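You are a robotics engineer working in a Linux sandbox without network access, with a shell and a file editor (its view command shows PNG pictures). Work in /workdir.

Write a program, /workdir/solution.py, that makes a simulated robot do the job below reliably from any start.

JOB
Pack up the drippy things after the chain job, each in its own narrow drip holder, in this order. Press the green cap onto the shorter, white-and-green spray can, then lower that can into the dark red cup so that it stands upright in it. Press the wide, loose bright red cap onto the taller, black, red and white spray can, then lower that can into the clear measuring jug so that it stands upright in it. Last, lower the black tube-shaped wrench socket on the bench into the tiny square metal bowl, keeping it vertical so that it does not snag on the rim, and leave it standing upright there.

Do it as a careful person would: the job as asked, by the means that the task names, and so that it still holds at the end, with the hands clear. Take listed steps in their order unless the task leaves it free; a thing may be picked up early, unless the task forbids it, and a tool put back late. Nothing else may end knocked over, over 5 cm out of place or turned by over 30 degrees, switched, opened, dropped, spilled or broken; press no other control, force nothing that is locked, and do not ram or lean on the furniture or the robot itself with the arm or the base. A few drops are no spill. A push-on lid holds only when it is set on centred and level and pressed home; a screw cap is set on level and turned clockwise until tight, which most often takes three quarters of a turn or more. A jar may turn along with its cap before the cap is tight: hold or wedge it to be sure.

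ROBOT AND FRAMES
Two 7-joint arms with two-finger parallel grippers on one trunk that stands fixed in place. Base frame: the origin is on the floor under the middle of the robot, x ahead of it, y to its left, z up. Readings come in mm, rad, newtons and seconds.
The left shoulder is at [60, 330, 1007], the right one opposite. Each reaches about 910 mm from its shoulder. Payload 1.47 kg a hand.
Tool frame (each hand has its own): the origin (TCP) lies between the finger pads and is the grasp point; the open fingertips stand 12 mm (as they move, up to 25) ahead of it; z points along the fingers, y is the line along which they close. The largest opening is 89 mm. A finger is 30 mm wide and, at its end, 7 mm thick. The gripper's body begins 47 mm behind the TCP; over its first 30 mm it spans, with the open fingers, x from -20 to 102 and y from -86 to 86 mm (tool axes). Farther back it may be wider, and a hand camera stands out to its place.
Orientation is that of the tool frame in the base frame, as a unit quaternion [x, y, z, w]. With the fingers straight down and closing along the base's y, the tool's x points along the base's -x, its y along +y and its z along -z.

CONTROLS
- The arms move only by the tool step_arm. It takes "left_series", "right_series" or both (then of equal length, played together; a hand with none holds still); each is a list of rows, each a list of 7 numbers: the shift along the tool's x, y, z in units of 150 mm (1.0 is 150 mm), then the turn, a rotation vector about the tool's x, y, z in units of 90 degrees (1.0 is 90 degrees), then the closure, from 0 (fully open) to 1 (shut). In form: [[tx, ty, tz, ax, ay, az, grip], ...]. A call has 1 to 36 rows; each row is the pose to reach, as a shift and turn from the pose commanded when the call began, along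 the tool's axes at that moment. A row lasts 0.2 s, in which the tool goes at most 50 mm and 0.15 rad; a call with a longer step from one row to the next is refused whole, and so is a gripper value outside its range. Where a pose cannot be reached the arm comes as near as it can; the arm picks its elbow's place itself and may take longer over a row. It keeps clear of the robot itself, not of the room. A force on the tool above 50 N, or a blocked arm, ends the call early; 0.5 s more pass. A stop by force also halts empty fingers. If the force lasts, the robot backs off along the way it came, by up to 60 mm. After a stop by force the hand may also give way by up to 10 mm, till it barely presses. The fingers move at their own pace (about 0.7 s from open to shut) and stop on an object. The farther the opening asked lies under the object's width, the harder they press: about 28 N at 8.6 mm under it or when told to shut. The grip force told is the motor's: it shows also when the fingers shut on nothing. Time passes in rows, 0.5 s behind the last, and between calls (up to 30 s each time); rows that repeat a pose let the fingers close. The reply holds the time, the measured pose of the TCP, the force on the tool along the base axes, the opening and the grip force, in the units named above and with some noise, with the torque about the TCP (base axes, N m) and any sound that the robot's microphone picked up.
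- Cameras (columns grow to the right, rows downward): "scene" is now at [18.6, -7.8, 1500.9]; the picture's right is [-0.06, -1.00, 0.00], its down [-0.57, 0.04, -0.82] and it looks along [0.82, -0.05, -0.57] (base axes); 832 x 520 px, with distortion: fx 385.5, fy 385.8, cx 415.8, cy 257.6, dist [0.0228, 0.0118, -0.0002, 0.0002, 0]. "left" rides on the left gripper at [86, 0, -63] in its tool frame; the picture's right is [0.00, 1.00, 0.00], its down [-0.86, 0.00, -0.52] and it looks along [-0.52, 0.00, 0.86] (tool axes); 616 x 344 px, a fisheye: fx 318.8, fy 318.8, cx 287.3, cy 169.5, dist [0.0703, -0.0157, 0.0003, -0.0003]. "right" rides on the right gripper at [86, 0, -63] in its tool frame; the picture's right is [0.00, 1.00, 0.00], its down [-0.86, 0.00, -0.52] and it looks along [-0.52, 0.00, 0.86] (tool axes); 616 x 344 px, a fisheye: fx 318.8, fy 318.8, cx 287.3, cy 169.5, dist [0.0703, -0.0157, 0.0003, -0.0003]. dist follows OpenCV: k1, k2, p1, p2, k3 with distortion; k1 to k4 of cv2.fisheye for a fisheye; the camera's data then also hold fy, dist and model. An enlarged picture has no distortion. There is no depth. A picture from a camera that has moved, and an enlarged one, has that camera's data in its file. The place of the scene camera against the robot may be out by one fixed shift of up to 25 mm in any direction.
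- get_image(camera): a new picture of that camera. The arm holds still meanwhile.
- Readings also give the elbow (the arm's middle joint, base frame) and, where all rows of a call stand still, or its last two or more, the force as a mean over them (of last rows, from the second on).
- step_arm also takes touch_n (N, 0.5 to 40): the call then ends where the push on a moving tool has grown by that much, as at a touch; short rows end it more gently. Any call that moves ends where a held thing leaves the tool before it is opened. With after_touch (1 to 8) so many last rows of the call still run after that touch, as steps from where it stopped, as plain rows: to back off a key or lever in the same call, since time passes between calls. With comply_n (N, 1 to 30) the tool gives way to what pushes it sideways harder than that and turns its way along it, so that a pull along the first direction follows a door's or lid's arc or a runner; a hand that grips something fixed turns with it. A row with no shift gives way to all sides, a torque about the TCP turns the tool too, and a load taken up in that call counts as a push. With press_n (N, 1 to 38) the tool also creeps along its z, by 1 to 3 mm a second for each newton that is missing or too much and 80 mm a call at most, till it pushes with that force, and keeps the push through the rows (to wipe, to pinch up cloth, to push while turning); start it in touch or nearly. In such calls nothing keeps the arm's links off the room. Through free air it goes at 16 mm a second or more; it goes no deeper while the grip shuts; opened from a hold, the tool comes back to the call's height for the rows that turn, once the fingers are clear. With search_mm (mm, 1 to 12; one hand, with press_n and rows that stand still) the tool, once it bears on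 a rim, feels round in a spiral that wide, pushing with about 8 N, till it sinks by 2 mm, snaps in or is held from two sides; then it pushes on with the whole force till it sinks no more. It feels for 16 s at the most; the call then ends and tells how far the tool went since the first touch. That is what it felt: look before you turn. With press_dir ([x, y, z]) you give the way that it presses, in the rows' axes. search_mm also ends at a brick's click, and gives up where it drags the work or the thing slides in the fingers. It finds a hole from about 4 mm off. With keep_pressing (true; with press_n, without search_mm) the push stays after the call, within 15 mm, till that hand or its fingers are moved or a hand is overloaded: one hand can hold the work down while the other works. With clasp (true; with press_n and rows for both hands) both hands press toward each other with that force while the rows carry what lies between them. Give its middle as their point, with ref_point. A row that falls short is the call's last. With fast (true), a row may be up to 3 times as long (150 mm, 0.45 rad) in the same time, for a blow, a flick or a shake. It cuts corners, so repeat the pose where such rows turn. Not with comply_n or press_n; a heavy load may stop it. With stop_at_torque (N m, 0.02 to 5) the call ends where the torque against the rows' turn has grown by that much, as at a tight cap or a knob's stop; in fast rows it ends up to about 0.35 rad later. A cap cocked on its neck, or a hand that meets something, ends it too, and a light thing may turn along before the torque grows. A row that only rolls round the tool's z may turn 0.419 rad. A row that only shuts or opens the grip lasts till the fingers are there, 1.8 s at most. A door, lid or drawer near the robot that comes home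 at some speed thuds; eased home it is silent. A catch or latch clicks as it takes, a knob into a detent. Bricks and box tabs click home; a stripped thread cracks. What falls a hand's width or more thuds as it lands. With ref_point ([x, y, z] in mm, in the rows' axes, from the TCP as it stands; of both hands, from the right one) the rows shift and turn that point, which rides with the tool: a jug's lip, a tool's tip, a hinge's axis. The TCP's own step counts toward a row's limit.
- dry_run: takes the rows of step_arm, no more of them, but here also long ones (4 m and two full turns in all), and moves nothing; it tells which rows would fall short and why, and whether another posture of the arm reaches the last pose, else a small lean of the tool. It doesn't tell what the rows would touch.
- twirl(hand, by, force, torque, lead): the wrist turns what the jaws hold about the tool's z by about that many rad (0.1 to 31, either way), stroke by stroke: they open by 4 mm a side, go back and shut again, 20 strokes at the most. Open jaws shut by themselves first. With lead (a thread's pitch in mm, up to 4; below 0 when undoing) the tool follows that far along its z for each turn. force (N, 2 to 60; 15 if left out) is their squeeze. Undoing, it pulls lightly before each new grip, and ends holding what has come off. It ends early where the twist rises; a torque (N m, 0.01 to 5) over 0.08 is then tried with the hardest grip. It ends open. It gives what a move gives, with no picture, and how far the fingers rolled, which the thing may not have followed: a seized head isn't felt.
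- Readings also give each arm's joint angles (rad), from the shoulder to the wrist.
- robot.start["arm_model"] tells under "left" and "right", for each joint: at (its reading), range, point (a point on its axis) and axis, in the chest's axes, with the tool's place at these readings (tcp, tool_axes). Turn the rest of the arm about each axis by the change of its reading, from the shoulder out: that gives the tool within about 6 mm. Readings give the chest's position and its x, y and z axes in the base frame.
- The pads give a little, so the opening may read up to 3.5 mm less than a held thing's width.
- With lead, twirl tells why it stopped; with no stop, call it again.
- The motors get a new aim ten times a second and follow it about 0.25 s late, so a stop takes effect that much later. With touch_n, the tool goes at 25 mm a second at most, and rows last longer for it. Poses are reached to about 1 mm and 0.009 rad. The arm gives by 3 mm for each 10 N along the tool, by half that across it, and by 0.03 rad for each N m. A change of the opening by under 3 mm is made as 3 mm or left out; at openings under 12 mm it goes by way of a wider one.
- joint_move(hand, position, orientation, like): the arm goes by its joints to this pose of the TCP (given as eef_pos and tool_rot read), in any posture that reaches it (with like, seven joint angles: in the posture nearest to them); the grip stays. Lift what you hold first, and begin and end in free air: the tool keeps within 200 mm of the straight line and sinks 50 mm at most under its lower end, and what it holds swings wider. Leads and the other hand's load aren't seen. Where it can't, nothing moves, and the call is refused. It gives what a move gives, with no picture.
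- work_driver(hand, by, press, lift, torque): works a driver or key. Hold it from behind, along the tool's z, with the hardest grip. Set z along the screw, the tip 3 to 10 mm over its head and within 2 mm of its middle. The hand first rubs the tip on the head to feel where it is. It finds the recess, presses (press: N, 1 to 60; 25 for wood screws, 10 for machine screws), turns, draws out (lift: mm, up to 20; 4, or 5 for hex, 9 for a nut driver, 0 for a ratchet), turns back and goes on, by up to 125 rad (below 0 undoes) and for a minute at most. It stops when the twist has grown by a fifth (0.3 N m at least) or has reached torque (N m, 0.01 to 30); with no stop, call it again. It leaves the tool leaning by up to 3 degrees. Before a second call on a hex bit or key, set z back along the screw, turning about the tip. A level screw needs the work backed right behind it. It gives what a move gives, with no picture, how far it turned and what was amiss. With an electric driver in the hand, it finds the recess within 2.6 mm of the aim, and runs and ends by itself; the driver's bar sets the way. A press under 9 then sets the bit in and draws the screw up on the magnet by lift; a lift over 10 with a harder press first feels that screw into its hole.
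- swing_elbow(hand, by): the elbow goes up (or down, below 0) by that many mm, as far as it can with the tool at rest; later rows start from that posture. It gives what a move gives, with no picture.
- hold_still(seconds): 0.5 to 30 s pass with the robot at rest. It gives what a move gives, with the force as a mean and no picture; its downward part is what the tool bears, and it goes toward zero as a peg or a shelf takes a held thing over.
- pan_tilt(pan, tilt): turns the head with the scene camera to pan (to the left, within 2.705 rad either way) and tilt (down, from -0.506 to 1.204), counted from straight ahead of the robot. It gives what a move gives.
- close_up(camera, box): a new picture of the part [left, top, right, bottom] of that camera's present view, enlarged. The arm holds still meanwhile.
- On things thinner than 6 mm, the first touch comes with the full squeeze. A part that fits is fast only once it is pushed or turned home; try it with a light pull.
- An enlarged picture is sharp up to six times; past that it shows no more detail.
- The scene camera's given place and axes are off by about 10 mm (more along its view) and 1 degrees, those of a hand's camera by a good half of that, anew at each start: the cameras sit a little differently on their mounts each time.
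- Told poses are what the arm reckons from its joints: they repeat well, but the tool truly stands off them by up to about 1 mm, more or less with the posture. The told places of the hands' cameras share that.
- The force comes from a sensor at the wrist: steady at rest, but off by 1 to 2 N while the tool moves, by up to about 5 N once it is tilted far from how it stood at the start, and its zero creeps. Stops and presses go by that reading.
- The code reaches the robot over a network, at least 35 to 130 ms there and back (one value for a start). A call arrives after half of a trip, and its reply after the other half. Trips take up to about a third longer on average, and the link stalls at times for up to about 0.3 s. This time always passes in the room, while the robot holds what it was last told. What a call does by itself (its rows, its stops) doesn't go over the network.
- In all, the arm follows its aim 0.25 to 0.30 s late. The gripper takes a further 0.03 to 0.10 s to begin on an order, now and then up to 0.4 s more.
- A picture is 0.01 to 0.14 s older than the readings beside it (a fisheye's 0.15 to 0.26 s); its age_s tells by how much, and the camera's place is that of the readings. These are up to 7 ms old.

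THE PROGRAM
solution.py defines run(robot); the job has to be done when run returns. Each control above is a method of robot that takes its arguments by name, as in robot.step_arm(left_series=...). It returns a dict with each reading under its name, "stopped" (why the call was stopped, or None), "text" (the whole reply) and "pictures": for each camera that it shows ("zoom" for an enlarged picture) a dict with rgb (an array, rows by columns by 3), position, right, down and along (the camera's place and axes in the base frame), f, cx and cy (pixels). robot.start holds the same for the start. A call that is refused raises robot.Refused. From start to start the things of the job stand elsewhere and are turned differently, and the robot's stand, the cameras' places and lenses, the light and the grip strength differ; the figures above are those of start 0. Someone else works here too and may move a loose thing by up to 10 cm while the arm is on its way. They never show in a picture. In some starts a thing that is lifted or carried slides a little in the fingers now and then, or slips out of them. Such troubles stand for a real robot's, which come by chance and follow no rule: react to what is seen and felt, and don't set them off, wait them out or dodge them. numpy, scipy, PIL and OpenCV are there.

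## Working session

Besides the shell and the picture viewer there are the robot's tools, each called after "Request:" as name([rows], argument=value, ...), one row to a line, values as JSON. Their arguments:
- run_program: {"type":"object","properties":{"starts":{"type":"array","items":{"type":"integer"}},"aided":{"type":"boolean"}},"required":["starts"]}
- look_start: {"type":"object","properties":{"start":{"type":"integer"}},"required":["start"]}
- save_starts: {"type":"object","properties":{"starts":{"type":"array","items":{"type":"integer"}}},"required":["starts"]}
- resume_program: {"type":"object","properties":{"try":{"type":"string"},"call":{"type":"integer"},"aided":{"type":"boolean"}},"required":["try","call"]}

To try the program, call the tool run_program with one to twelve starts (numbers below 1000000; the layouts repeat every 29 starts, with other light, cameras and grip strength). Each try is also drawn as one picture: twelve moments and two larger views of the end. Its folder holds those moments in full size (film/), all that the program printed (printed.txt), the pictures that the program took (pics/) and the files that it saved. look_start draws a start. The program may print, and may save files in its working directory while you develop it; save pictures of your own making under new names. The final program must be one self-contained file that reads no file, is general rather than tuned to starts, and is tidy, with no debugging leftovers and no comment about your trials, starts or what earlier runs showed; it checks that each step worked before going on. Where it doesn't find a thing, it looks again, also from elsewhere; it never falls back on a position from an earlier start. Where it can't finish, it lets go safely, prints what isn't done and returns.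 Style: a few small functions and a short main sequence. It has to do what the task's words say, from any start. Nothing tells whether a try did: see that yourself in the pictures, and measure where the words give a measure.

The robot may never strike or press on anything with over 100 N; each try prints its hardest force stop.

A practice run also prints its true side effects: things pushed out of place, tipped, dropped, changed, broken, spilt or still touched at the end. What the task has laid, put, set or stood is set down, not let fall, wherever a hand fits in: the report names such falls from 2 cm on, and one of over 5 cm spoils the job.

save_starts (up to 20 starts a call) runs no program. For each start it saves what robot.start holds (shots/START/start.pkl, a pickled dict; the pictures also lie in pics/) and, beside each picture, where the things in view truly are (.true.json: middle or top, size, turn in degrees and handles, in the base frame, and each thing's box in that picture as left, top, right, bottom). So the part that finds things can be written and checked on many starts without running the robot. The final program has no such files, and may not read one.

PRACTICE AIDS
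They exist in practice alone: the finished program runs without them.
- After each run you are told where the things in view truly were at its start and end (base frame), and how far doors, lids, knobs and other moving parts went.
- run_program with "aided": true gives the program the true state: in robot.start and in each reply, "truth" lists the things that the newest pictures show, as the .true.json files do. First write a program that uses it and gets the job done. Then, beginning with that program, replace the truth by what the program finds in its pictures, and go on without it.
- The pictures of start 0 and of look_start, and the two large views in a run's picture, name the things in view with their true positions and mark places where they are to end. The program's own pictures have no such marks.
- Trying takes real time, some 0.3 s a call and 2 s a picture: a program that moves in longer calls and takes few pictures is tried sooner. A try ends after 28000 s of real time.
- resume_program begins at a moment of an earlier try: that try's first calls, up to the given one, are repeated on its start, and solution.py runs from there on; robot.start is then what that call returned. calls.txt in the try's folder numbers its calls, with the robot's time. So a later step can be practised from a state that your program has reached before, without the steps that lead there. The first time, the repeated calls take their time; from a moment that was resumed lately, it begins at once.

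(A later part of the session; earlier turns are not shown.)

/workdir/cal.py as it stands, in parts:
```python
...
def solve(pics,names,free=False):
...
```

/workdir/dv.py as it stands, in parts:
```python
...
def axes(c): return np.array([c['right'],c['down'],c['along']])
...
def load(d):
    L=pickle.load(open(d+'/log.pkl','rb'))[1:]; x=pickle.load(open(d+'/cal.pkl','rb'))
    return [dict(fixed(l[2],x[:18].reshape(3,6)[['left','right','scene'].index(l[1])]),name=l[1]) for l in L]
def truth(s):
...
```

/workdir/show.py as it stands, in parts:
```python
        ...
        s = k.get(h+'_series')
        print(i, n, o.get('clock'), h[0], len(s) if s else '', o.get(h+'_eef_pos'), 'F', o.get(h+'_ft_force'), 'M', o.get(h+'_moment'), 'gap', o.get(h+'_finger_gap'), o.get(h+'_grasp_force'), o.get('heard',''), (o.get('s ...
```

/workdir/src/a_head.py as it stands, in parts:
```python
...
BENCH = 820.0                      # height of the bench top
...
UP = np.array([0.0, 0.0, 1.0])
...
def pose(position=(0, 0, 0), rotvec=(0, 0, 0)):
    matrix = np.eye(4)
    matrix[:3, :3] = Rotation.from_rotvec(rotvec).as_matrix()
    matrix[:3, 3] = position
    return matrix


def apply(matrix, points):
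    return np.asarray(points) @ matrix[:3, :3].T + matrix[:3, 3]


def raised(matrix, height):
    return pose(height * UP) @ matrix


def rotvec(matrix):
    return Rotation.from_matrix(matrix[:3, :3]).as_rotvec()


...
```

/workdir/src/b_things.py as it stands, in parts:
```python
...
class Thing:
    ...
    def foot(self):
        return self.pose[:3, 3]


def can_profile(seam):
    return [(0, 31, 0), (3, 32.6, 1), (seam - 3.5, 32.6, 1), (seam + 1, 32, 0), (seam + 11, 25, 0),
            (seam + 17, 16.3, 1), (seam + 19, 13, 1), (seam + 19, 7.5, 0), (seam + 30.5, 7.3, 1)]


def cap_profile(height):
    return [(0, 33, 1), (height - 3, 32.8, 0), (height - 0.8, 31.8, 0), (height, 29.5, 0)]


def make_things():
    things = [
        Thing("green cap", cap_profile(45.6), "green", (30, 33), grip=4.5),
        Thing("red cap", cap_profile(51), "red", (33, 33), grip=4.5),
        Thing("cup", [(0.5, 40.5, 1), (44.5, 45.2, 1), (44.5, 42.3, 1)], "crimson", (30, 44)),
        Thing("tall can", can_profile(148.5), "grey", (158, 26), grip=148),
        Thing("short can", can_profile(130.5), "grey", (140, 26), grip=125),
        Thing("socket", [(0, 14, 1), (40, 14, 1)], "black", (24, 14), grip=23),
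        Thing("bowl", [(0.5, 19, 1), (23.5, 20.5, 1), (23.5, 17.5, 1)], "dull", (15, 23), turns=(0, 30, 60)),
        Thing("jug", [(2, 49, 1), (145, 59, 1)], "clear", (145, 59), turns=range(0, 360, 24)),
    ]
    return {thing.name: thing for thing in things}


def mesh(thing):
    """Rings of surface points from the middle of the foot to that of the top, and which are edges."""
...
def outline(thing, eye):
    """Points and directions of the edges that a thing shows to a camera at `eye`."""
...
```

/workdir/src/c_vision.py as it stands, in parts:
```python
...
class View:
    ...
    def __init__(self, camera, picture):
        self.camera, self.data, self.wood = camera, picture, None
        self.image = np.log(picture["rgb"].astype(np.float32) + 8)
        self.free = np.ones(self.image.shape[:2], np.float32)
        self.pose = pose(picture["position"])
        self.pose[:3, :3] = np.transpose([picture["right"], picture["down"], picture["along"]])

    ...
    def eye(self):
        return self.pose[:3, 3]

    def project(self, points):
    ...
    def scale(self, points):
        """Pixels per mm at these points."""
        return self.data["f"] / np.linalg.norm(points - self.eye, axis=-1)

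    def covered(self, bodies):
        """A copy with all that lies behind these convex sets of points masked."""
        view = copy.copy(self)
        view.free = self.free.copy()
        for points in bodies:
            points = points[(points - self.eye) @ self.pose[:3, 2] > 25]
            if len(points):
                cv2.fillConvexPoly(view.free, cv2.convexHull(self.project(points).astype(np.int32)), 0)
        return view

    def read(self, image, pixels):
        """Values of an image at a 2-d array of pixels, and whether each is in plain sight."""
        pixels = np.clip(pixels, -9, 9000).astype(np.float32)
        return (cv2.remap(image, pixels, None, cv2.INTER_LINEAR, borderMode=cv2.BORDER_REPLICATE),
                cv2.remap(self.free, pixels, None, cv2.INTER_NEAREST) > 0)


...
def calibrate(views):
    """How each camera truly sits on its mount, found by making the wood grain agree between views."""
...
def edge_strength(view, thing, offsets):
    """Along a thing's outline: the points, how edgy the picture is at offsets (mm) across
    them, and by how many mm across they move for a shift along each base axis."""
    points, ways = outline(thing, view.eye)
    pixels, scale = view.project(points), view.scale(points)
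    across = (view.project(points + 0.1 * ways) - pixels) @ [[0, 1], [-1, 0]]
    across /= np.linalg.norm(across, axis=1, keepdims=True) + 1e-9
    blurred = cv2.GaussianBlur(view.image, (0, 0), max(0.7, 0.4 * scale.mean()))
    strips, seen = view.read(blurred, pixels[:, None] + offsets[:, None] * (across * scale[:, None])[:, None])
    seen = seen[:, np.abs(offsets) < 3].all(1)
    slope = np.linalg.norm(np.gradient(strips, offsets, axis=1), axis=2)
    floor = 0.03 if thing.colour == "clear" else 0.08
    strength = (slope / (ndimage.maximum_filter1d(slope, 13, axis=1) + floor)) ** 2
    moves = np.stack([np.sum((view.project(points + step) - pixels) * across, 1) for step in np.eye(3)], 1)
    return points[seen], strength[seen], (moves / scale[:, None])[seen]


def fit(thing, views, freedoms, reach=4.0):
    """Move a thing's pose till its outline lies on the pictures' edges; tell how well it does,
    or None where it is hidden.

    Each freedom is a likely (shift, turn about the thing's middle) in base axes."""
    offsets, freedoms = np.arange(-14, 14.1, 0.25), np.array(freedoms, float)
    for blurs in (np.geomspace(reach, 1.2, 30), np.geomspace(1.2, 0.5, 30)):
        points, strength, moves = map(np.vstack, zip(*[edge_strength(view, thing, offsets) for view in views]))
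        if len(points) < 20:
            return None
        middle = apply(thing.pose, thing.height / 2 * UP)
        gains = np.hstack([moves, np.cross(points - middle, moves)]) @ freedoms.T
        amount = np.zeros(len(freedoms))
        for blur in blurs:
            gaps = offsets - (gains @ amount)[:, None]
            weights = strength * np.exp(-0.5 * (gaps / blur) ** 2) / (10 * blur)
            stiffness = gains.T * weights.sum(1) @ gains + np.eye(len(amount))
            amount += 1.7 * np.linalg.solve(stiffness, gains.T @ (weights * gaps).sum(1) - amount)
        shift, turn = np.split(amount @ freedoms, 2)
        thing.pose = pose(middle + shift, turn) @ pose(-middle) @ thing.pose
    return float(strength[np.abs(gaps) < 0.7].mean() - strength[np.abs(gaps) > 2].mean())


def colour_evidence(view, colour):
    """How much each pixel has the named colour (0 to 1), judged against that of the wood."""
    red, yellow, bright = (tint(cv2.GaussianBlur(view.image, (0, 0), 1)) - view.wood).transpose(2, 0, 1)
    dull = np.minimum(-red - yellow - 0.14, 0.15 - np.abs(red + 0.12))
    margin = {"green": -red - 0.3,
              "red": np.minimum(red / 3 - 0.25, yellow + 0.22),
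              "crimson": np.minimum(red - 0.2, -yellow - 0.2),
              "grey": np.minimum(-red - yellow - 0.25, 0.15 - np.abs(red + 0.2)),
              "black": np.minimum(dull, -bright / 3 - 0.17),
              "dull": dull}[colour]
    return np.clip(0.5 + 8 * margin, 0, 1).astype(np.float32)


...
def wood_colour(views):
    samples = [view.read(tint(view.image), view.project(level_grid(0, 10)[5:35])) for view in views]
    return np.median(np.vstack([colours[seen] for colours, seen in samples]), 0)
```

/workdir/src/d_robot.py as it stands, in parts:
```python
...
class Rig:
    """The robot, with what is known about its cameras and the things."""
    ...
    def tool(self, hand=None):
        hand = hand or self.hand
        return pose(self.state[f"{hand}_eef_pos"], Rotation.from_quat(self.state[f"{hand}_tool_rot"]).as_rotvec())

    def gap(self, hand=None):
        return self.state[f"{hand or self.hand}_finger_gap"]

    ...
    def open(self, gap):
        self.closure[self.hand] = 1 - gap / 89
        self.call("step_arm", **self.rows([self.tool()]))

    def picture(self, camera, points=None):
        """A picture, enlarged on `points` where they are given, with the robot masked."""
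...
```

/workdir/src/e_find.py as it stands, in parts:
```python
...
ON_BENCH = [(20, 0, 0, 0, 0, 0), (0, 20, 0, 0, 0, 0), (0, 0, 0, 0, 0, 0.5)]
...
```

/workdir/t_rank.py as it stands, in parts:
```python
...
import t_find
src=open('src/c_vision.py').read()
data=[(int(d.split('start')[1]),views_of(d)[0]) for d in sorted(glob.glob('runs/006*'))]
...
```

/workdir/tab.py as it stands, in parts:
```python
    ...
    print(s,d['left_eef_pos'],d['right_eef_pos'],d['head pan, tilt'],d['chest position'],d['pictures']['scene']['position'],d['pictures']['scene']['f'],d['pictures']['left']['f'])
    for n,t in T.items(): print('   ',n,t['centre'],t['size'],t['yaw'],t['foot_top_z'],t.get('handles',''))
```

```bash
cd /workdir && cat > rp.py <<'EOF'
"""offline replay helpers"""
import pickle,glob,os,sys,time
exec(''.join(open(f).read() for f in sorted(glob.glob('/workdir/src/*.py'))))
np.set_printoptions(precision=2,suppress=True,linewidth=200)
TN = {'short can': 'chain lube can', 'tall can': 'spray can', 'cup': 'dark red parts cup', 'jug': 'measuring jug', 'socket': 'extra-large impact socket', 'bowl': 'float bowl', 'green cap': 'lid46', 'red cap': 'lid51'}
class Shot: pass
def shots(d):
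    """every picture of a run: .view (uncalibrated, robot masked), .state, .truth, .n"""
    d='/workdir/runs/'+d
    st,rec=pickle.load(open(d+'/rec.pkl','rb'))
    files=[f for f in sorted(glob.glob(d+'/pics/*.png'),key=lambda f:int(os.path.basename(f).split('_')[0])) if not os.path.basename(f).startswith('000')]
    class R:
        start=st; Refused=KeyError
    r=R(); rig=Rig(r); truth={}; out=[]
    for i,(n,k,o) in enumerate(rec,1):
        for t in o.get('truth',[]):
            truth[t['name']+(str(int(t['size'][2])) if t['name']=='lid' else '')]=t
        if n in('get_image','close_up'):
            s=Shot(); s.n=i; s.camera=k['camera']; s.zoom=n=='close_up'; s.file=files.pop(0); s.data=next(iter(o['pictures'].values()))
            s.state=dict(rig.state); s.truth={a:truth[b] for a,b in TN.items() if b in truth}; out.append(s)
        else: rig.state.update(o)
    return out
def view_of(s,mounts={},wood={}):
    class R:
        start=s.state; Refused=KeyError
        def get_image(self,camera): return {'pictures':{camera:dict(s.data,rgb=cv2.imread(s.file)[...,::-1])}}
    rig=Rig(R()); rig.mounts,rig.wood=mounts,wood
    return rig.picture(s.camera)
def rig_of(s):
    class R: start=s.state
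    return Rig(R())
def calib(d,S=None):
    f=f'/workdir/runs/{d}/cal.pkl'
    if not os.path.exists(f):
        S=S or shots(d); V=[view_of(s) for s in S[1:12]]; M=calibrate(V)
        for v in V: v.pose=v.pose@M[v.camera]
        pickle.dump((M,{c:wood_colour([v for v in V if v.camera==c]) for c in M}),open(f,'wb'))
    return pickle.load(open(f,'rb'))
def true_pose(t,name):
    y=np.radians(t['yaw']); c=np.array(t['centre'],float)
    if name=='jug': c-=14.5*np.array([np.cos(y),np.sin(y),0])
    c[2]-=t['size'][2]/2
    if abs(c[2]-BENCH)<1: c[2]=BENCH
    return pose(c,y*UP)
def draw(view,things,k=2,crop=True):
    im=cv2.resize(np.ascontiguousarray(view.data['rgb'][...,::-1]),None,fx=k,fy=k,interpolation=cv2.INTER_CUBIC)
    P=[]
    for th in things:
        p,_=outline(th,view.eye); px=(view.project(p)+.5)*k-.5; P.append(px)
        for q,f in zip(px,view.read(view.image,view.project(p)[None])[1][0]): cv2.circle(im,(int(round(q[0])),int(round(q[1]))),1,(0,255,255) if f else (255,0,0),-1)
    if crop:
        P=np.vstack(P); c=(P.min(0)+P.max(0))/2; h=max(P.max(0)-P.min(0))/2+15*k
        im=cv2.warpAffine(im,np.array([[200/h,0,200-c[0]*200/h],[0,200/h,200-c[1]*200/h]]),(400,400),flags=cv2.INTER_AREA)
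    return im
def sheet(ims,n=3,name='m'):
    ims=ims+[ims[0]*0]*(-len(ims)%n)
    cv2.imwrite(f'/workdir/my/{name}.png',np.vstack([np.hstack(ims[i:i+n]) for i in range(0,len(ims),n)]))
EOF
cat > t1.py <<'EOF'
from rp import *
ims=[]
for d in ['009_start4','009_start2','009_start6']:
    S=shots(d); M,W=calib(d,S)
    print(d,{c:np.r_[m[:3,3],rotvec(m)*1000].round(1).tolist() for c,m in M.items()})
    for s in S[12:16]:
        th=make_things()['green cap']; th.pose=true_pose(s.truth['green cap'],'green cap')
        ims.append(draw(view_of(s,M,W),[th],3))
sheet(ims,4)
EOF
python3 t1.py
```

```text
009_start4 {'left': [-5.7, -1.8, 0.9, -7.3, -6.4, 11.9], 'right': [-1.2, -9.7, -8.0, 7.2, 8.0, 5.8], 'scene': [8.6, 5.2, 2.8, -1.9, -9.5, 8.1]}
009_start2 {'left': [-3.5, 2.2, -7.3, -7.5, -1.9, -2.1], 'right': [-1.6, -2.7, -8.3, -2.5, -8.7, 11.9], 'scene': [-7.1, 0.2, -12.7, 8.9, 15.9, 1.1]}
009_start6 {'left': [0.3, 6.2, 2.2, -0.6, 2.1, 4.3], 'right': [3.8, -0.6, 2.2, -9.8, -5.3, 12.2], 'scene': [-14.8, -11.9, 7.1, -13.8, 13.0, -3.4]}
```

View /workdir/my/m.png

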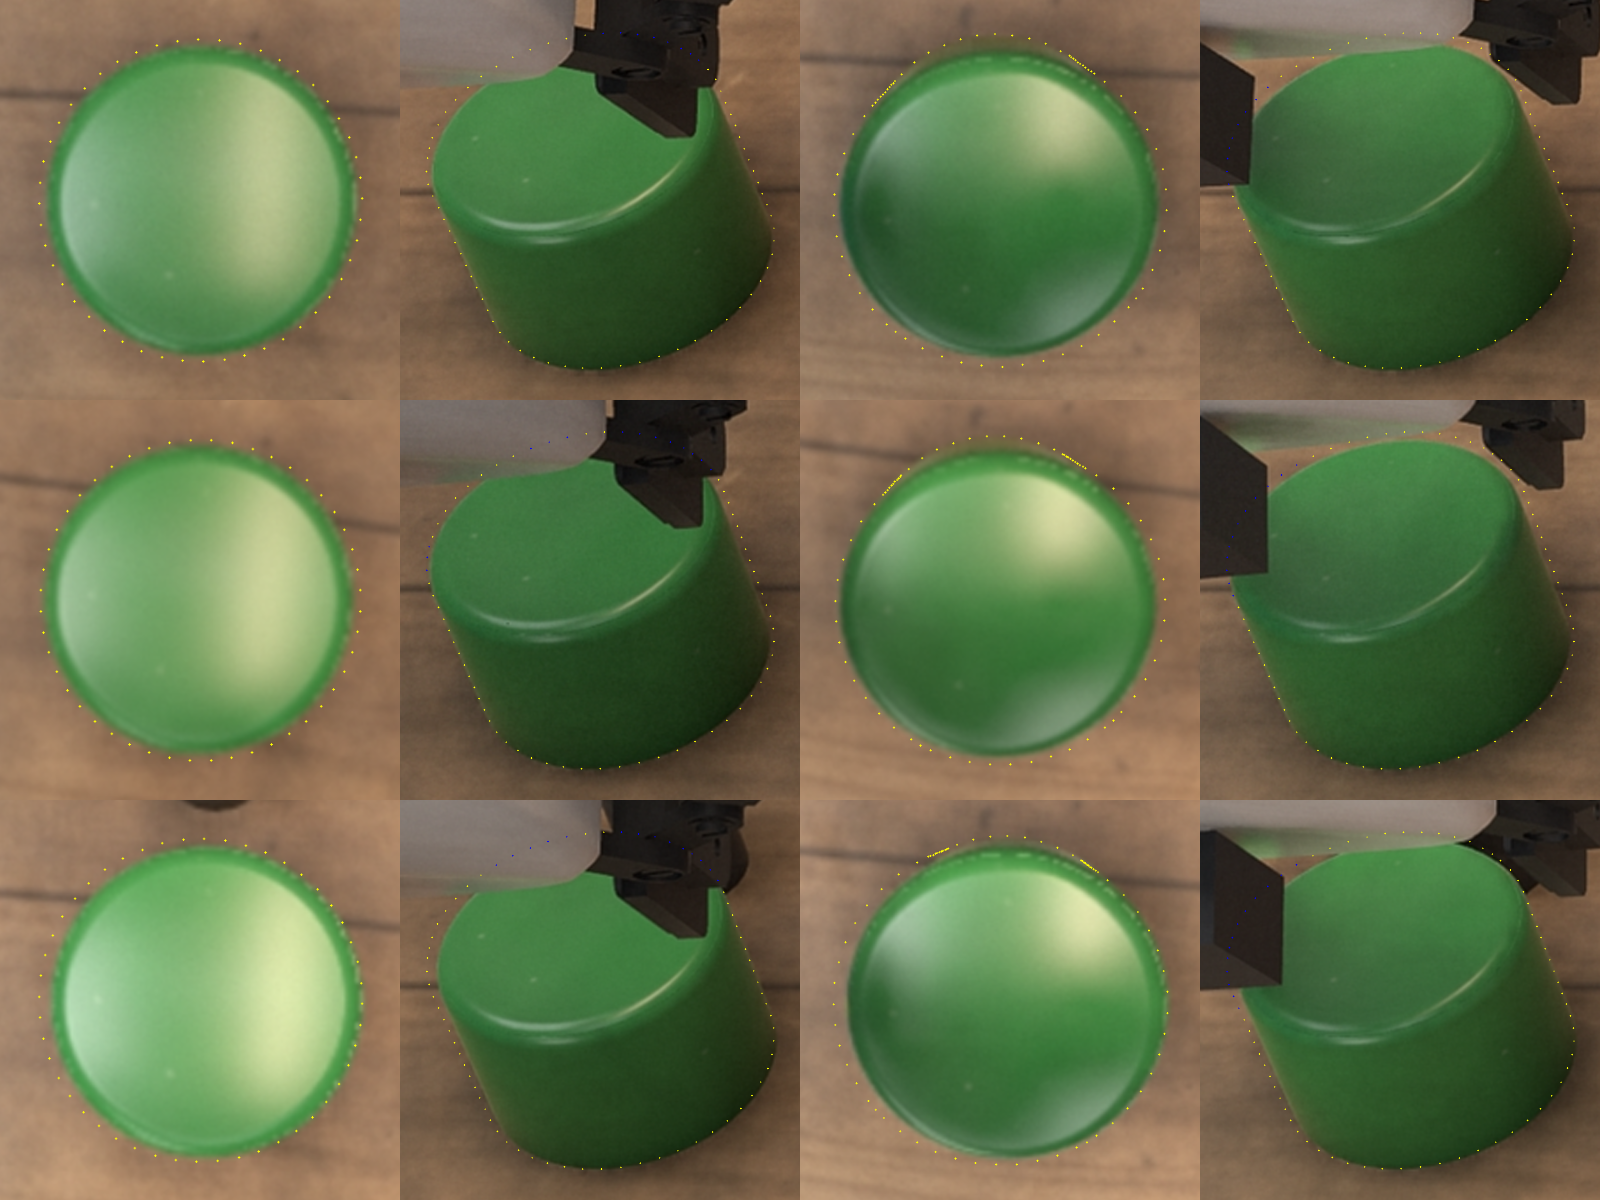

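```bash
cd /workdir && cat > t2.py <<'EOF'
from rp import *
import functools
name=sys.argv[1]
G=[]
for d in ['009_start1','009_start2','009_start4','009_start5','009_start6']:
    S=shots(d); M,W=calib(d,S); t0=S[11].truth[name]
    groups=[S[1:12]]+[S[i:i+2] for i in range(12,len(S),2)]
    for g in groups:
        t=g[-1].truth[name]
        if np.linalg.norm(np.subtract(t['centre'],t0['centre']))>0.5: continue
        th=make_things()[name]; th.pose=true_pose(t,name)
        if len(g)==2 and np.linalg.norm(rig_of(g[0]).tool(g[0].camera)[:2,3]-th.foot[:2])>130: continue
        V=[]
        for s in g:
            v=view_of(s,M,W); px=v.project(mesh(th)[0]).reshape(-1,2)
            x0,y0=np.maximum(px.min(0)-45,0).astype(int); x1,y1=np.maximum(px.max(0)+45,0).astype(int)
            v.image=v.image[y0:y1,x0:x1].copy(); v.free=v.free[y0:y1,x0:x1].copy(); v.data=dict(v.data,cx=v.data['cx']-x0,cy=v.data['cy']-y0,rgb=None)
            if v.free.size>2000 and v.free.mean()>0.2: V.append(v)
        G.append((V,th.pose))
def ev(profile,show=False):
    sc=[];E=[]
    for V,p in G:
        th=make_things()[name]; th.profile=profile; th.pose=p.copy(); s=fit(th,V,ON_BENCH,2)
        if s: sc.append(s); E.append((th.foot-p[:3,3])[:2])
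    if show: print('score',np.round(np.mean(sc),3),'n',len(sc),'mean err',np.mean(E,0),'sd',np.std(E,0),'max',np.abs(E).max(0))
    return np.mean(sc)
P=[list(r) for r in make_things()[name].profile]
if 'cap' in name:
    h=P[-1][0]; P=[[0,33,1],[h-4,31.6,0],[h-1.2,30.5,0],[h,27.5,0]]
ev(make_things()[name].profile,True); best=ev(P)
for step in (0.8,0.4,0.2):
    for i in range(len(P)):
        for j in (0,1):
            for sg in (1,-1):
                while True:
                    Q=[r[:] for r in P]; Q[i][j]=round(Q[i][j]+sg*step,2); s=ev(Q)
                    if s>best+3e-4: best,P=s,Q
                    else: break
print(name,P); ev(P,True)
EOF
(for n in "green cap" "red cap" cup socket; do timeout 270 python3 t2.py "$n"; done > my/a.txt 2>&1 &  for n in "short can" "tall can"; do timeout 280 python3 t2.py "$n"; done > my/b.txt 2>&1; wait); cat my/a.txt my/b.txt
```

```text
score 0.153 n 15 mean err [-0.42  0.07] sd [0.9 1.2] max [2.67 2.35]
green cap [[0.0, 32.4, 1], [40.8, 31.6, 0], [43.6, 30.5, 0], [45.6, 27.5, 0]]
score 0.319 n 15 mean err [-0.22 -0.1 ] sd [0.32 0.83] max [0.79 1.31]
score 0.171 n 11 mean err [-0.52  0.  ] sd [0.69 0.89] max [1.79 1.94]
red cap [[0.4, 32.8, 1], [47.6, 31.6, 0], [49.0, 30.9, 0], [51, 27.5, 0]]
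score 0.323 n 11 mean err [-0.01  0.29] sd [0.43 0.66] max [0.71 1.31]
score 0.188 n 14 mean err [-0.32  0.09] sd [0.63 0.78] max [1.28 1.43]
cup [[0.5, 40.9, 1], [41.9, 43.0, 1], [44.5, 42.7, 1]]
score 0.248 n 14 mean err [0.1  0.19] sd [0.35 0.83] max [0.71 1.29]
score 0.215 n 29 mean err [-0.4  -0.24] sd [1.01 1.06] max [5.11 3.58]
socket [[-0.6, 13.6, 1], [39.4, 14, 1]]
score 0.231 n 29 mean err [-0.21 -0.15] sd [1.09 1.02] max [5.39 3.08]
score 0.1 n 23 mean err [-0.29 -0.04] sd [1.38 0.91] max [3.69 1.43]
short can [[1.2, 31, 0], [5.4, 32.2, 1], [126.6, 31.8, 1], [126.7, 32, 0], [141.9, 25, 0], [149.5, 15.9, 1], [149.9, 13, 1], [149.5, 10.7, 0], [160.2, 8.1, 1]]
score 0.151 n 23 mean err [-0.83 -0.08] sd [0.53 0.82] max [1.58 1.61]
score 0.127 n 12 mean err [0.23 0.37] sd [1.04 0.7 ] max [2.44 1.24]
tall can [[-0.2, 31, 0], [3.8, 31.8, 1], [145.0, 31.8, 1], [148.7, 30.4, 0], [157.9, 25, 0], [165.9, 16.3, 1], [166.5, 13, 1], [166.7, 8.5, 0], [177.2, 8.1, 1]]
score 0.2 n 12 mean err [0.1  0.35] sd [0.53 0.7 ] max [0.86 1.47]
```

```bash
cd /workdir && python3 - <<'EOF'
import re
s=open('src/b_things.py').read()
s=s.replace("""    return [(0, 31, 0), (3, 32.6, 1), (seam - 3.5, 32.6, 1), (seam + 1, 32, 0), (seam + 11, 25, 0),
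            (seam + 17, 16.3, 1), (seam + 19, 13, 1), (seam + 19, 7.5, 0), (seam + 30.5, 7.3, 1)]""",
"""    return [(0, 31, 0), (4.5, 31.9, 1), (seam - 3.6, 31.9, 1), (seam + 0.2, 30.6, 0), (seam + 10, 25, 0),
            (seam + 18, 16.1, 1), (seam + 18.5, 13, 1), (seam + 18.5, 8.5, 0), (seam + 29.3, 8.1, 1)]""")
s=s.replace("[(0, 33, 1), (height - 3, 32.8, 0), (height - 0.8, 31.8, 0), (height, 29.5, 0)]","[(0, 32.7, 1), (height - 4.2, 31.6, 0), (height - 2, 30.7, 0), (height, 27.5, 0)]")
open('src/b_things.py','w').write(s)
EOF
cat > t1.py <<'EOF'
from rp import *
ims=[]
d='009_start1'; S=shots(d); M,W=calib(d,S)
V=[view_of(s,M,W) for s in S[1:12]]
for name,idx in [('short can',(16,17)),('tall can',(34,35)),('cup',(24,25)),('socket',(48,49)),('bowl',(52,53)),('jug',(42,43))]:
    th=make_things()[name]; th.pose=true_pose(S[11].truth[name],name); U=[view_of(S[i],M,W) for i in idx]; print(name,fit(th,V+U,ON_BENCH,2))
    ims+= [draw(u,[th],3) for u in U]
sheet(ims,4)
EOF
python3 t1.py
```

```text
short can 0.19065529108047485
tall can 0.19511672854423523
cup 0.21737200021743774
socket 0.174547478556633
bowl 0.17494657635688782
jug 0.17064881324768066
```

View /workdir/my/m.png

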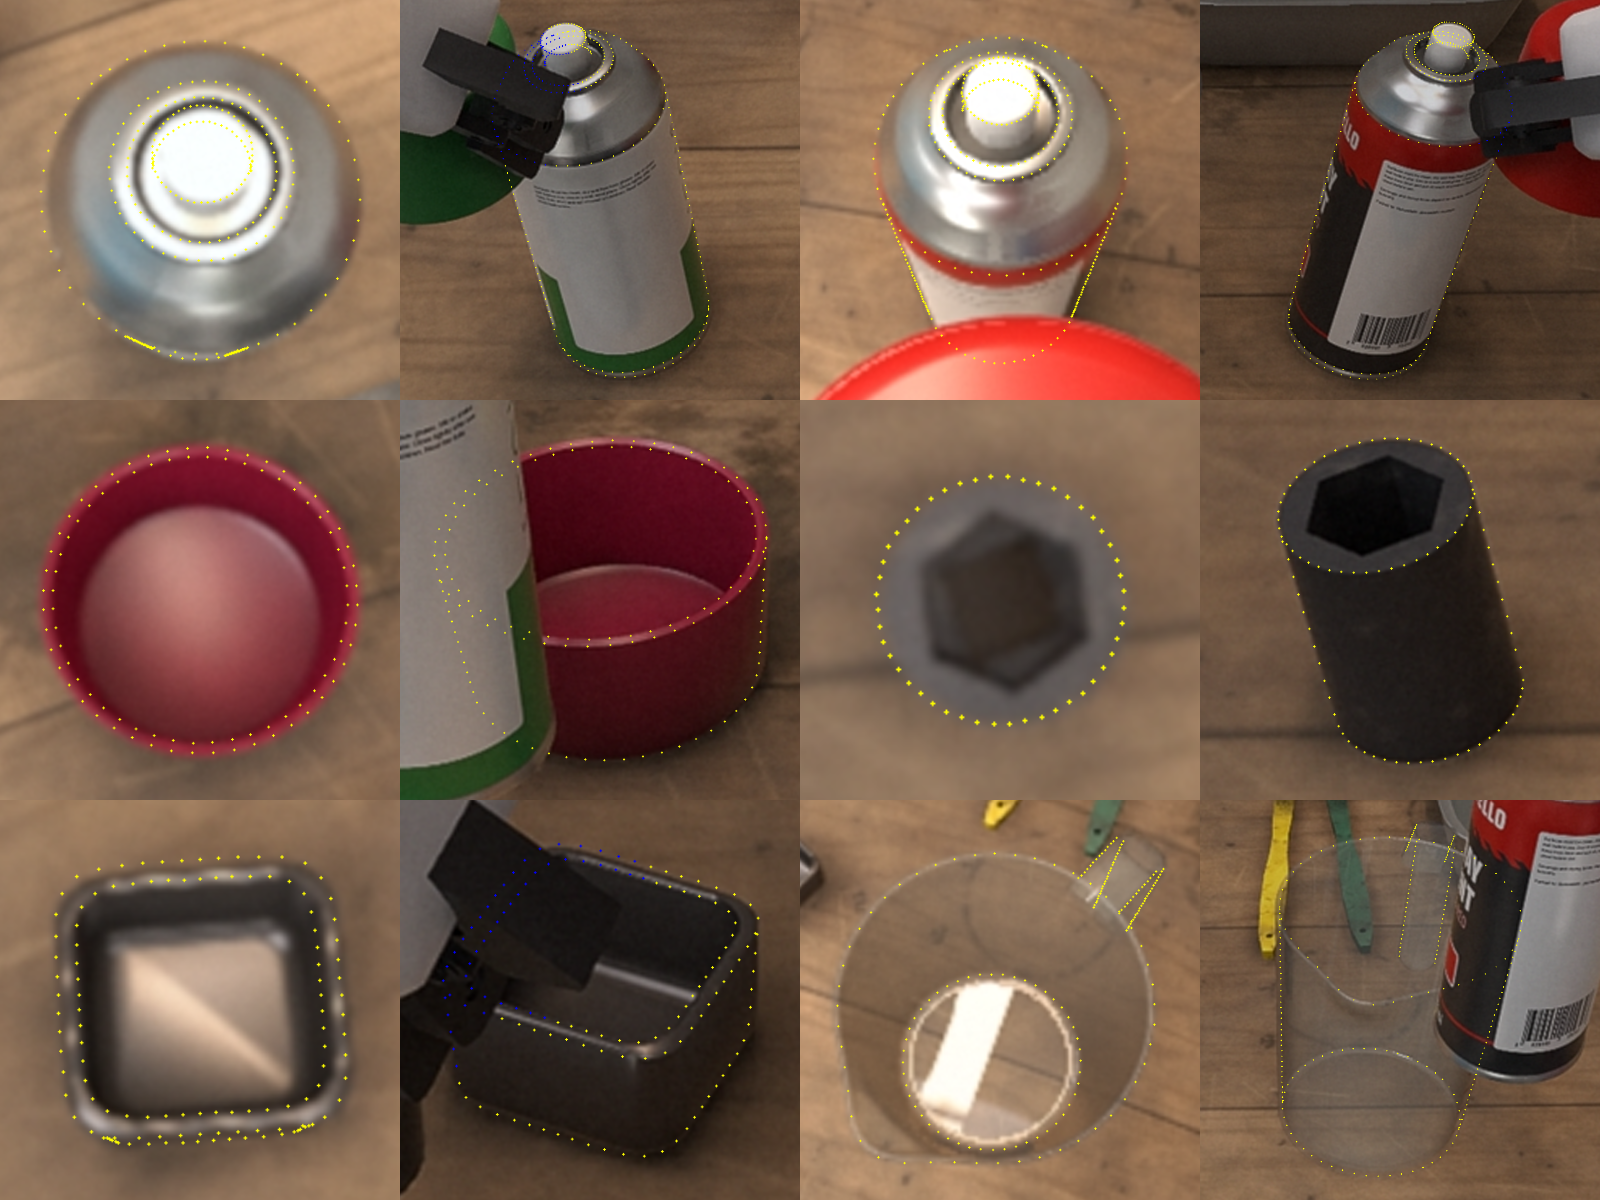

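```bash
cd /workdir && cat > t1.py <<'EOF'
from rp import *
ims=[]
for d,idx in [('009_start1',(53,55,51,17,45,35))]:
    S=shots(d); M,W=calib(d,S)
    for i in idx:
        v=view_of(S[i],M,W); im=np.ascontiguousarray(v.data['rgb'][...,::-1])
        c,_=cv2.findContours(np.uint8(v.free==0),cv2.RETR_LIST,cv2.CHAIN_APPROX_NONE); cv2.drawContours(im,c,-1,(0,255,255),1)
        cv2.putText(im,f"{S[i].state['left_finger_gap']} {S[i].state['right_finger_gap']}",(5,510),0,0.7,(0,255,255),2)
        ims.append(cv2.resize(im,(640,400),interpolation=cv2.INTER_AREA))
sheet(ims,2)
EOF
python3 t1.py
```

```text
(no output)
```

View /workdir/my/m.png

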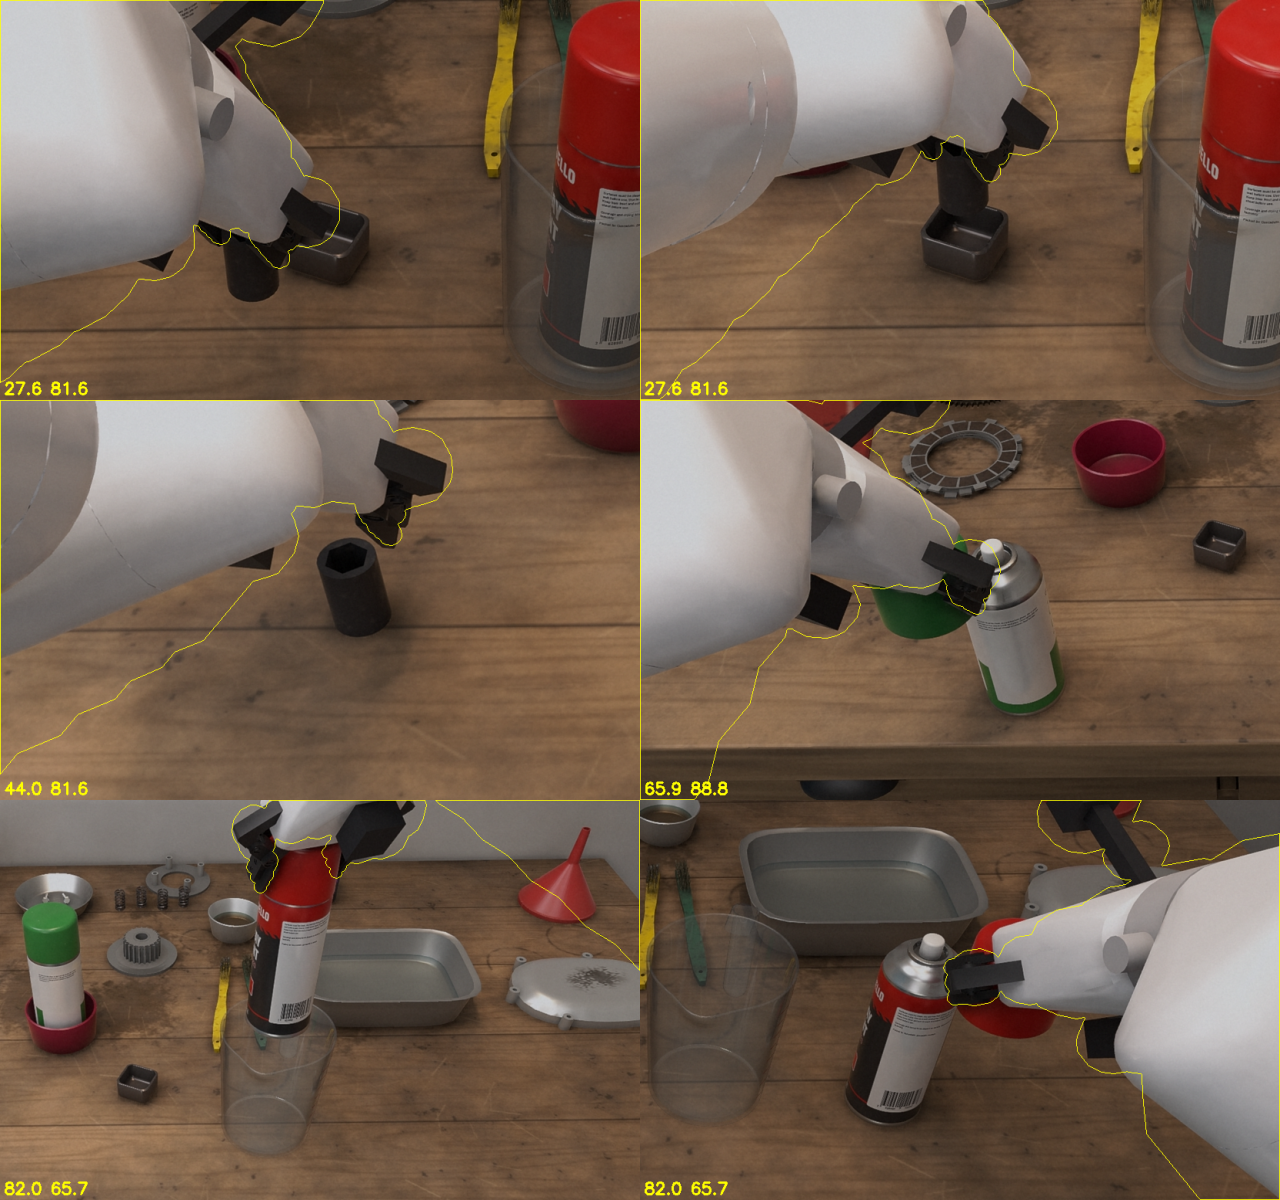

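```bash
cd /workdir && cp -r src src_v1 && python3 - <<'EOF'
s=open('src/c_vision.py').read()
s=s.replace("""        self.camera, self.data, self.wood = camera, picture, None
""","""        self.camera, self.data, self.wood, self.blurs = camera, picture, None, {}
""")
s=s.replace("""    def covered(self, bodies):""","""    def blurred(self, pixels):
        pixels = max(0.7, round(pixels * 4) / 4)
        if pixels not in self.blurs:
            self.blurs = {pixels: cv2.GaussianBlur(self.image, (0, 0), pixels)}
        return self.blurs[pixels]

    def covered(self, bodies):""")
s=s.replace("""    blurred = cv2.GaussianBlur(view.image, (0, 0), max(0.7, 0.4 * scale.mean()))
    strips, seen = view.read(blurred, pixels[:, None] + offsets[:, None] * (across * scale[:, None])[:, None])
    seen = seen[:, np.abs(offsets) < 3].all(1)
    slope = np.linalg.norm(np.gradient(strips, offsets, axis=1), axis=2)
    floor = 0.03 if thing.colour == "clear" else 0.08
    strength = (slope / (ndimage.maximum_filter1d(slope, 13, axis=1) + floor)) ** 2
    moves = np.stack([np.sum((view.project(points + step) - pixels) * across, 1) for step in np.eye(3)], 1)
    return points[seen], strength[seen], (moves / scale[:, None])[seen]
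""","""    across *= scale[:, None]
    strips, seen = view.read(view.blurred(0.4 * scale.mean()), pixels[:, None] + offsets[:, None] * across[:, None])
    seen = seen[:, np.abs(offsets) < 3].all(1)
    slope = np.linalg.norm(np.gradient(strips[seen], offsets[1] - offsets[0], axis=1), axis=2)
    floor = 0.03 if thing.colour == "clear" else 0.08
    strength = (slope / (ndimage.maximum_filter1d(slope, 13, axis=1) + floor)) ** 2
    moves = np.stack([np.sum((view.project(points + step) - pixels) * across, 1) for step in np.eye(3)], 1)
    return points[seen], strength, (moves / scale[:, None] ** 2)[seen]
""")
a=s.index("def fit("); b=s.index("def colour_evidence")
s=s[:a]+'''def fit(thing, start, views, freedoms, reach=4.0):
    """From a start pose, move a thing till its outline lies on the pictures' edges.
    Tell how well it does (None where it is hidden) and the pose.

    Each freedom is a likely (shift, turn about the thing's middle) in base axes."""
    thing, freedoms = replace(thing, pose=start), np.array(freedoms, np.float32)
    offsets = np.arange(-14, 14.1, 0.25, np.float32)
    for blurs in (np.geomspace(reach, 1.2, 20), np.geomspace(1.2, 0.5, 20)):
        points, strength, moves = map(np.vstack, zip(*[edge_strength(view, thing, offsets) for view in views]))
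        if len(points) < 20:
            return None, start
        gains = np.hstack([moves, np.cross(points - thing.middle, moves)]) @ freedoms.T
        amount = np.zeros(len(freedoms))
        for blur in blurs.tolist():
            gaps = offsets - np.float32(gains @ amount)[:, None]
            weights = strength * np.exp(-0.5 * (gaps / blur) ** 2) * (5 / blur / len(points))
            stiffness = gains.T * weights.sum(1) @ gains + np.eye(len(amount))
            amount += 1.7 * np.linalg.solve(stiffness, gains.T @ (weights * gaps).sum(1) - amount)
        shift, turn = np.split(amount @ freedoms, 2)
        thing.pose = pose(thing.middle + shift, turn) @ pose(-thing.middle) @ thing.pose
    return float(strength[np.abs(gaps) < 0.7].mean() - strength[np.abs(gaps) > 2].mean()), thing.pose


def best_fit(thing, starts, views, freedoms):
    fits = [fit(thing, start, views, freedoms) for start in starts]
    return max([(0, None)] + [found for found in fits if found[0]], key=lambda found: found[0])


'''+s[b:]
open('src/c_vision.py','w').write(s)

s=open('src/b_things.py').read()
s=s.replace("""        return self.pose[:3, 3]
""","""        return self.pose[:3, 3]

    @property
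    def middle(self):
        return apply(self.pose, self.height / 2 * UP)

    @property
    def top(self):
        return apply(self.pose, self.height * UP)
""")
s=s.replace("turns=range(0, 360, 24)","turns=range(0, 360, 8)")
open('src/b_things.py','w').write(s)
EOF
cat > t3.py <<'EOF'
# hold measurement and jug yaw, offline
from rp import *
rng=np.random.default_rng(0)
def capped(can,cap,seam):
    return replace(can,profile=can.profile[:3]+[(seam+z,r,e) for z,r,e in cap.profile],colour=cap.colour,cue=(seam+cap.cue[0],cap.cue[1]))
for d in ['009_start1','009_start2','009_start4','009_start5']:
    S=shots(d); M,W=calib(d,S)
    for i in range(12,len(S),2):
        g=S[i:i+2]; rig=rig_of(g[0]); rig.hand=g[0].camera; tool=rig.tool(); TH=make_things()
        if rig.state[rig.hand+'_grasp_force']<10 or rig.gap()<10: continue
        t=g[1].truth
        held=[n for n in('short can','tall can','socket','green cap','red cap') if t[n]['foot_top_z'][0]>824.5 and np.linalg.norm(np.subtract(t[n]['centre'],tool[:3,3])[:2])<25]
        held=[n for n in held if t[n]['tilt']<20][0]; th=TH[held]
        if 'can' in held: th=capped(th,TH['green cap' if 'short' in held else 'red cap'],130 if 'short' in held else 147.5)
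        P=true_pose(t[held],held); th.pose=P; V=[view_of(s,M,W) for s in g]
        x,y,z=tool[:3,:3].T; arm=th.middle-tool[:3,3]
        fr=[(*3*x,0,0,0),(*0.5*y,0,0,0),(*3*z,0,0,0),(*0.02*np.cross(y,arm),*0.02*y)]
        st=pose(rng.normal(0,.7,3))@P
        t0=time.time()
        tight=fit(th,st,V,0.1*np.array(fr),1.5); near=fit(th,st,V,fr); F=[fit(th,raised(st,k),V,fr) for k in range(-33,45,6)]
        def e(f): return (apply(f[1],t[held]['size'][2]/2*UP)-t[held]['centre']).round(1).tolist()
        def tl(f): return round(float(np.degrees(np.arccos(f[1][2,2]))),1)
        good=max([f[0] for f in F if np.linalg.norm(e(f))<4]+[0]); bad=max([f[0] for f in F if np.linalg.norm(e(f))>=4]+[0])
        print(d[-1],g[0].n,held[:7].ljust(7),f'tight {tight[0]:.2f} near {near[0]:.2f}',e(near),'tilt',tl(near),t[held]['tilt'],f'multi good {good:.2f} bad {bad:.2f}',f'{time.time()-t0:.1f}s')
EOF
python3 t3.py
```

```text
1 52 green c tight 0.17 near 0.31 [-1.1, 0.4, 2.2] tilt 0.5 0 multi good 0.32 bad 0.20 0.2s
1 56 green c tight 0.20 near 0.32 [-1.0, 0.3, 1.6] tilt 0.4 1 multi good 0.33 bad 0.23 0.2s
1 90 short c tight 0.16 near 0.23 [-0.7, 1.1, 0.1] tilt 0.0 0 multi good 0.23 bad 0.18 0.4s
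1 94 short c tight 0.15 near 0.23 [0.2, -0.1, -0.7] tilt 0.8 0 multi good 0.23 bad 0.17 0.4s
1 122 red cap tight 0.08 near 0.40 [1.7, 0.5, -1.1] tilt 0.4 0 multi good 0.40 bad 0.10 0.2s
1 126 red cap tight 0.13 near 0.39 [2.3, 0.5, -1.2] tilt 0.1 3 multi good 0.39 bad 0.18 0.2s
1 162 tall ca tight 0.25 near 0.24 [0.2, 0.7, -0.4] tilt 0.2 0 multi good 0.24 bad 0.21 0.3s
1 166 tall ca tight 0.08 near 0.18 [2.4, 0.6, 0.0] tilt 0.9 1 multi good 0.19 bad 0.16 0.4s
1 193 socket  tight 0.19 near 0.32 [-0.4, 0.4, 0.6] tilt 0.4 1 multi good 0.32 bad 0.25 0.2s
1 197 socket  tight 0.07 near 0.18 [-0.5, 0.6, 0.1] tilt 0.1 1 multi good 0.17 bad 0.20 0.2s
2 50 green c tight 0.31 near 0.36 [-0.1, 0.0, -0.3] tilt 0.6 0 multi good 0.37 bad 0.26 0.2s
2 54 green c tight 0.28 near 0.33 [-0.1, 0.5, 0.4] tilt 0.7 0 multi good 0.33 bad 0.23 0.2s
2 91 short c tight 0.21 near 0.26 [-1.1, 0.3, 0.2] tilt 0.5 0 multi good 0.26 bad 0.27 0.3s
2 95 short c tight 0.06 near 0.22 [-1.3, 0.2, 0.0] tilt 1.2 1 multi good 0.22 bad 0.22 0.3s
2 125 red cap tight 0.22 near 0.32 [-0.2, 0.9, -0.3] tilt 0.1 0 multi good 0.32 bad 0.22 0.2s
2 129 red cap tight 0.28 near 0.33 [-0.4, 0.7, 0.9] tilt 0.1 1 multi good 0.33 bad 0.21 0.2s
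2 165 tall ca tight 0.20 near 0.24 [0.8, 0.8, -1.2] tilt 0.1 0 multi good 0.24 bad 0.20 0.4s
2 169 tall ca tight 0.10 near 0.23 [1.1, 0.9, -0.2] tilt 0.4 1 multi good 0.23 bad 0.19 0.4s
2 201 socket  tight 0.30 near 0.34 [-0.3, 0.1, -0.1] tilt 0.5 0 multi good 0.35 bad 0.21 0.2s
2 205 socket  tight 0.07 near 0.21 [-0.1, 0.2, -0.4] tilt 0.2 1 multi good 0.21 bad 0.18 0.2s
4 50 green c tight 0.15 near 0.22 [-1.3, -0.3, 0.8] tilt 0.2 0 multi good 0.23 bad 0.14 0.2s
4 54 green c tight 0.14 near 0.24 [-0.5, -0.3, -0.5] tilt 0.5 1 multi good 0.23 bad 0.15 0.2s
4 64 green c tight 0.10 near 0.21 [0.8, 0.9, -2.2] tilt 0.3 1 multi good 0.23 bad 0.18 0.2s
4 68 green c tight 0.16 near 0.23 [-0.5, -0.3, -0.7] tilt 0.4 1 multi good 0.23 bad 0.18 0.2s
4 101 short c tight 0.14 near 0.23 [-0.5, 0.1, -0.9] tilt 0.6 1 multi good 0.24 bad 0.20 0.3s
4 105 short c tight 0.08 near 0.21 [2.1, -0.7, -1.5] tilt 0.7 1 multi good 0.21 bad 0.18 0.4s
4 133 red cap tight 0.18 near 0.28 [-0.3, 0.6, -0.5] tilt 0.1 0 multi good 0.28 bad 0.16 0.2s
4 137 red cap tight 0.29 near 0.32 [-0.4, 0.2, -0.0] tilt 0.1 0 multi good 0.32 bad 0.16 0.2s
4 170 tall ca tight 0.18 near 0.22 [-0.0, 0.4, -1.1] tilt 0.3 1 multi good 0.22 bad 0.17 0.4s
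4 174 tall ca tight 0.15 near 0.21 [0.1, -0.3, -0.6] tilt 0.5 1 multi good 0.22 bad 0.18 0.4s
4 200 socket  tight 0.31 near 0.34 [0.0, 0.7, -0.4] tilt 0.2 1 multi good 0.35 bad 0.18 0.2s
4 204 socket  tight 0.25 near 0.26 [-0.5, 0.0, -0.2] tilt 0.1 1 multi good 0.26 bad 0.22 0.2s
5 51 green c tight 0.20 near 0.34 [0.2, -0.8, 0.8] tilt 0.3 0 multi good 0.34 bad 0.16 0.2s
5 55 green c tight 0.13 near 0.22 [0.6, -0.4, -0.0] tilt 0.1 0 multi good 0.24 bad 0.19 0.2s
5 88 short c tight 0.08 near 0.09 [-0.1, -0.7, 0.2] tilt 0.1 3 multi good 0.09 bad 0.10 0.4s
5 92 short c tight 0.06 near 0.16 [1.7, -1.4, -2.3] tilt 1.3 3 multi good 0.16 bad 0.18 0.4s
5 97 short c tight 0.04 near 0.14 [-3.6, 0.2, -2.6] tilt 0.2 5 multi good 0.13 bad 0.18 0.4s
5 101 short c tight 0.08 near 0.17 [2.0, -0.9, -1.3] tilt 0.7 3 multi good 0.18 bad 0.17 0.3s
```

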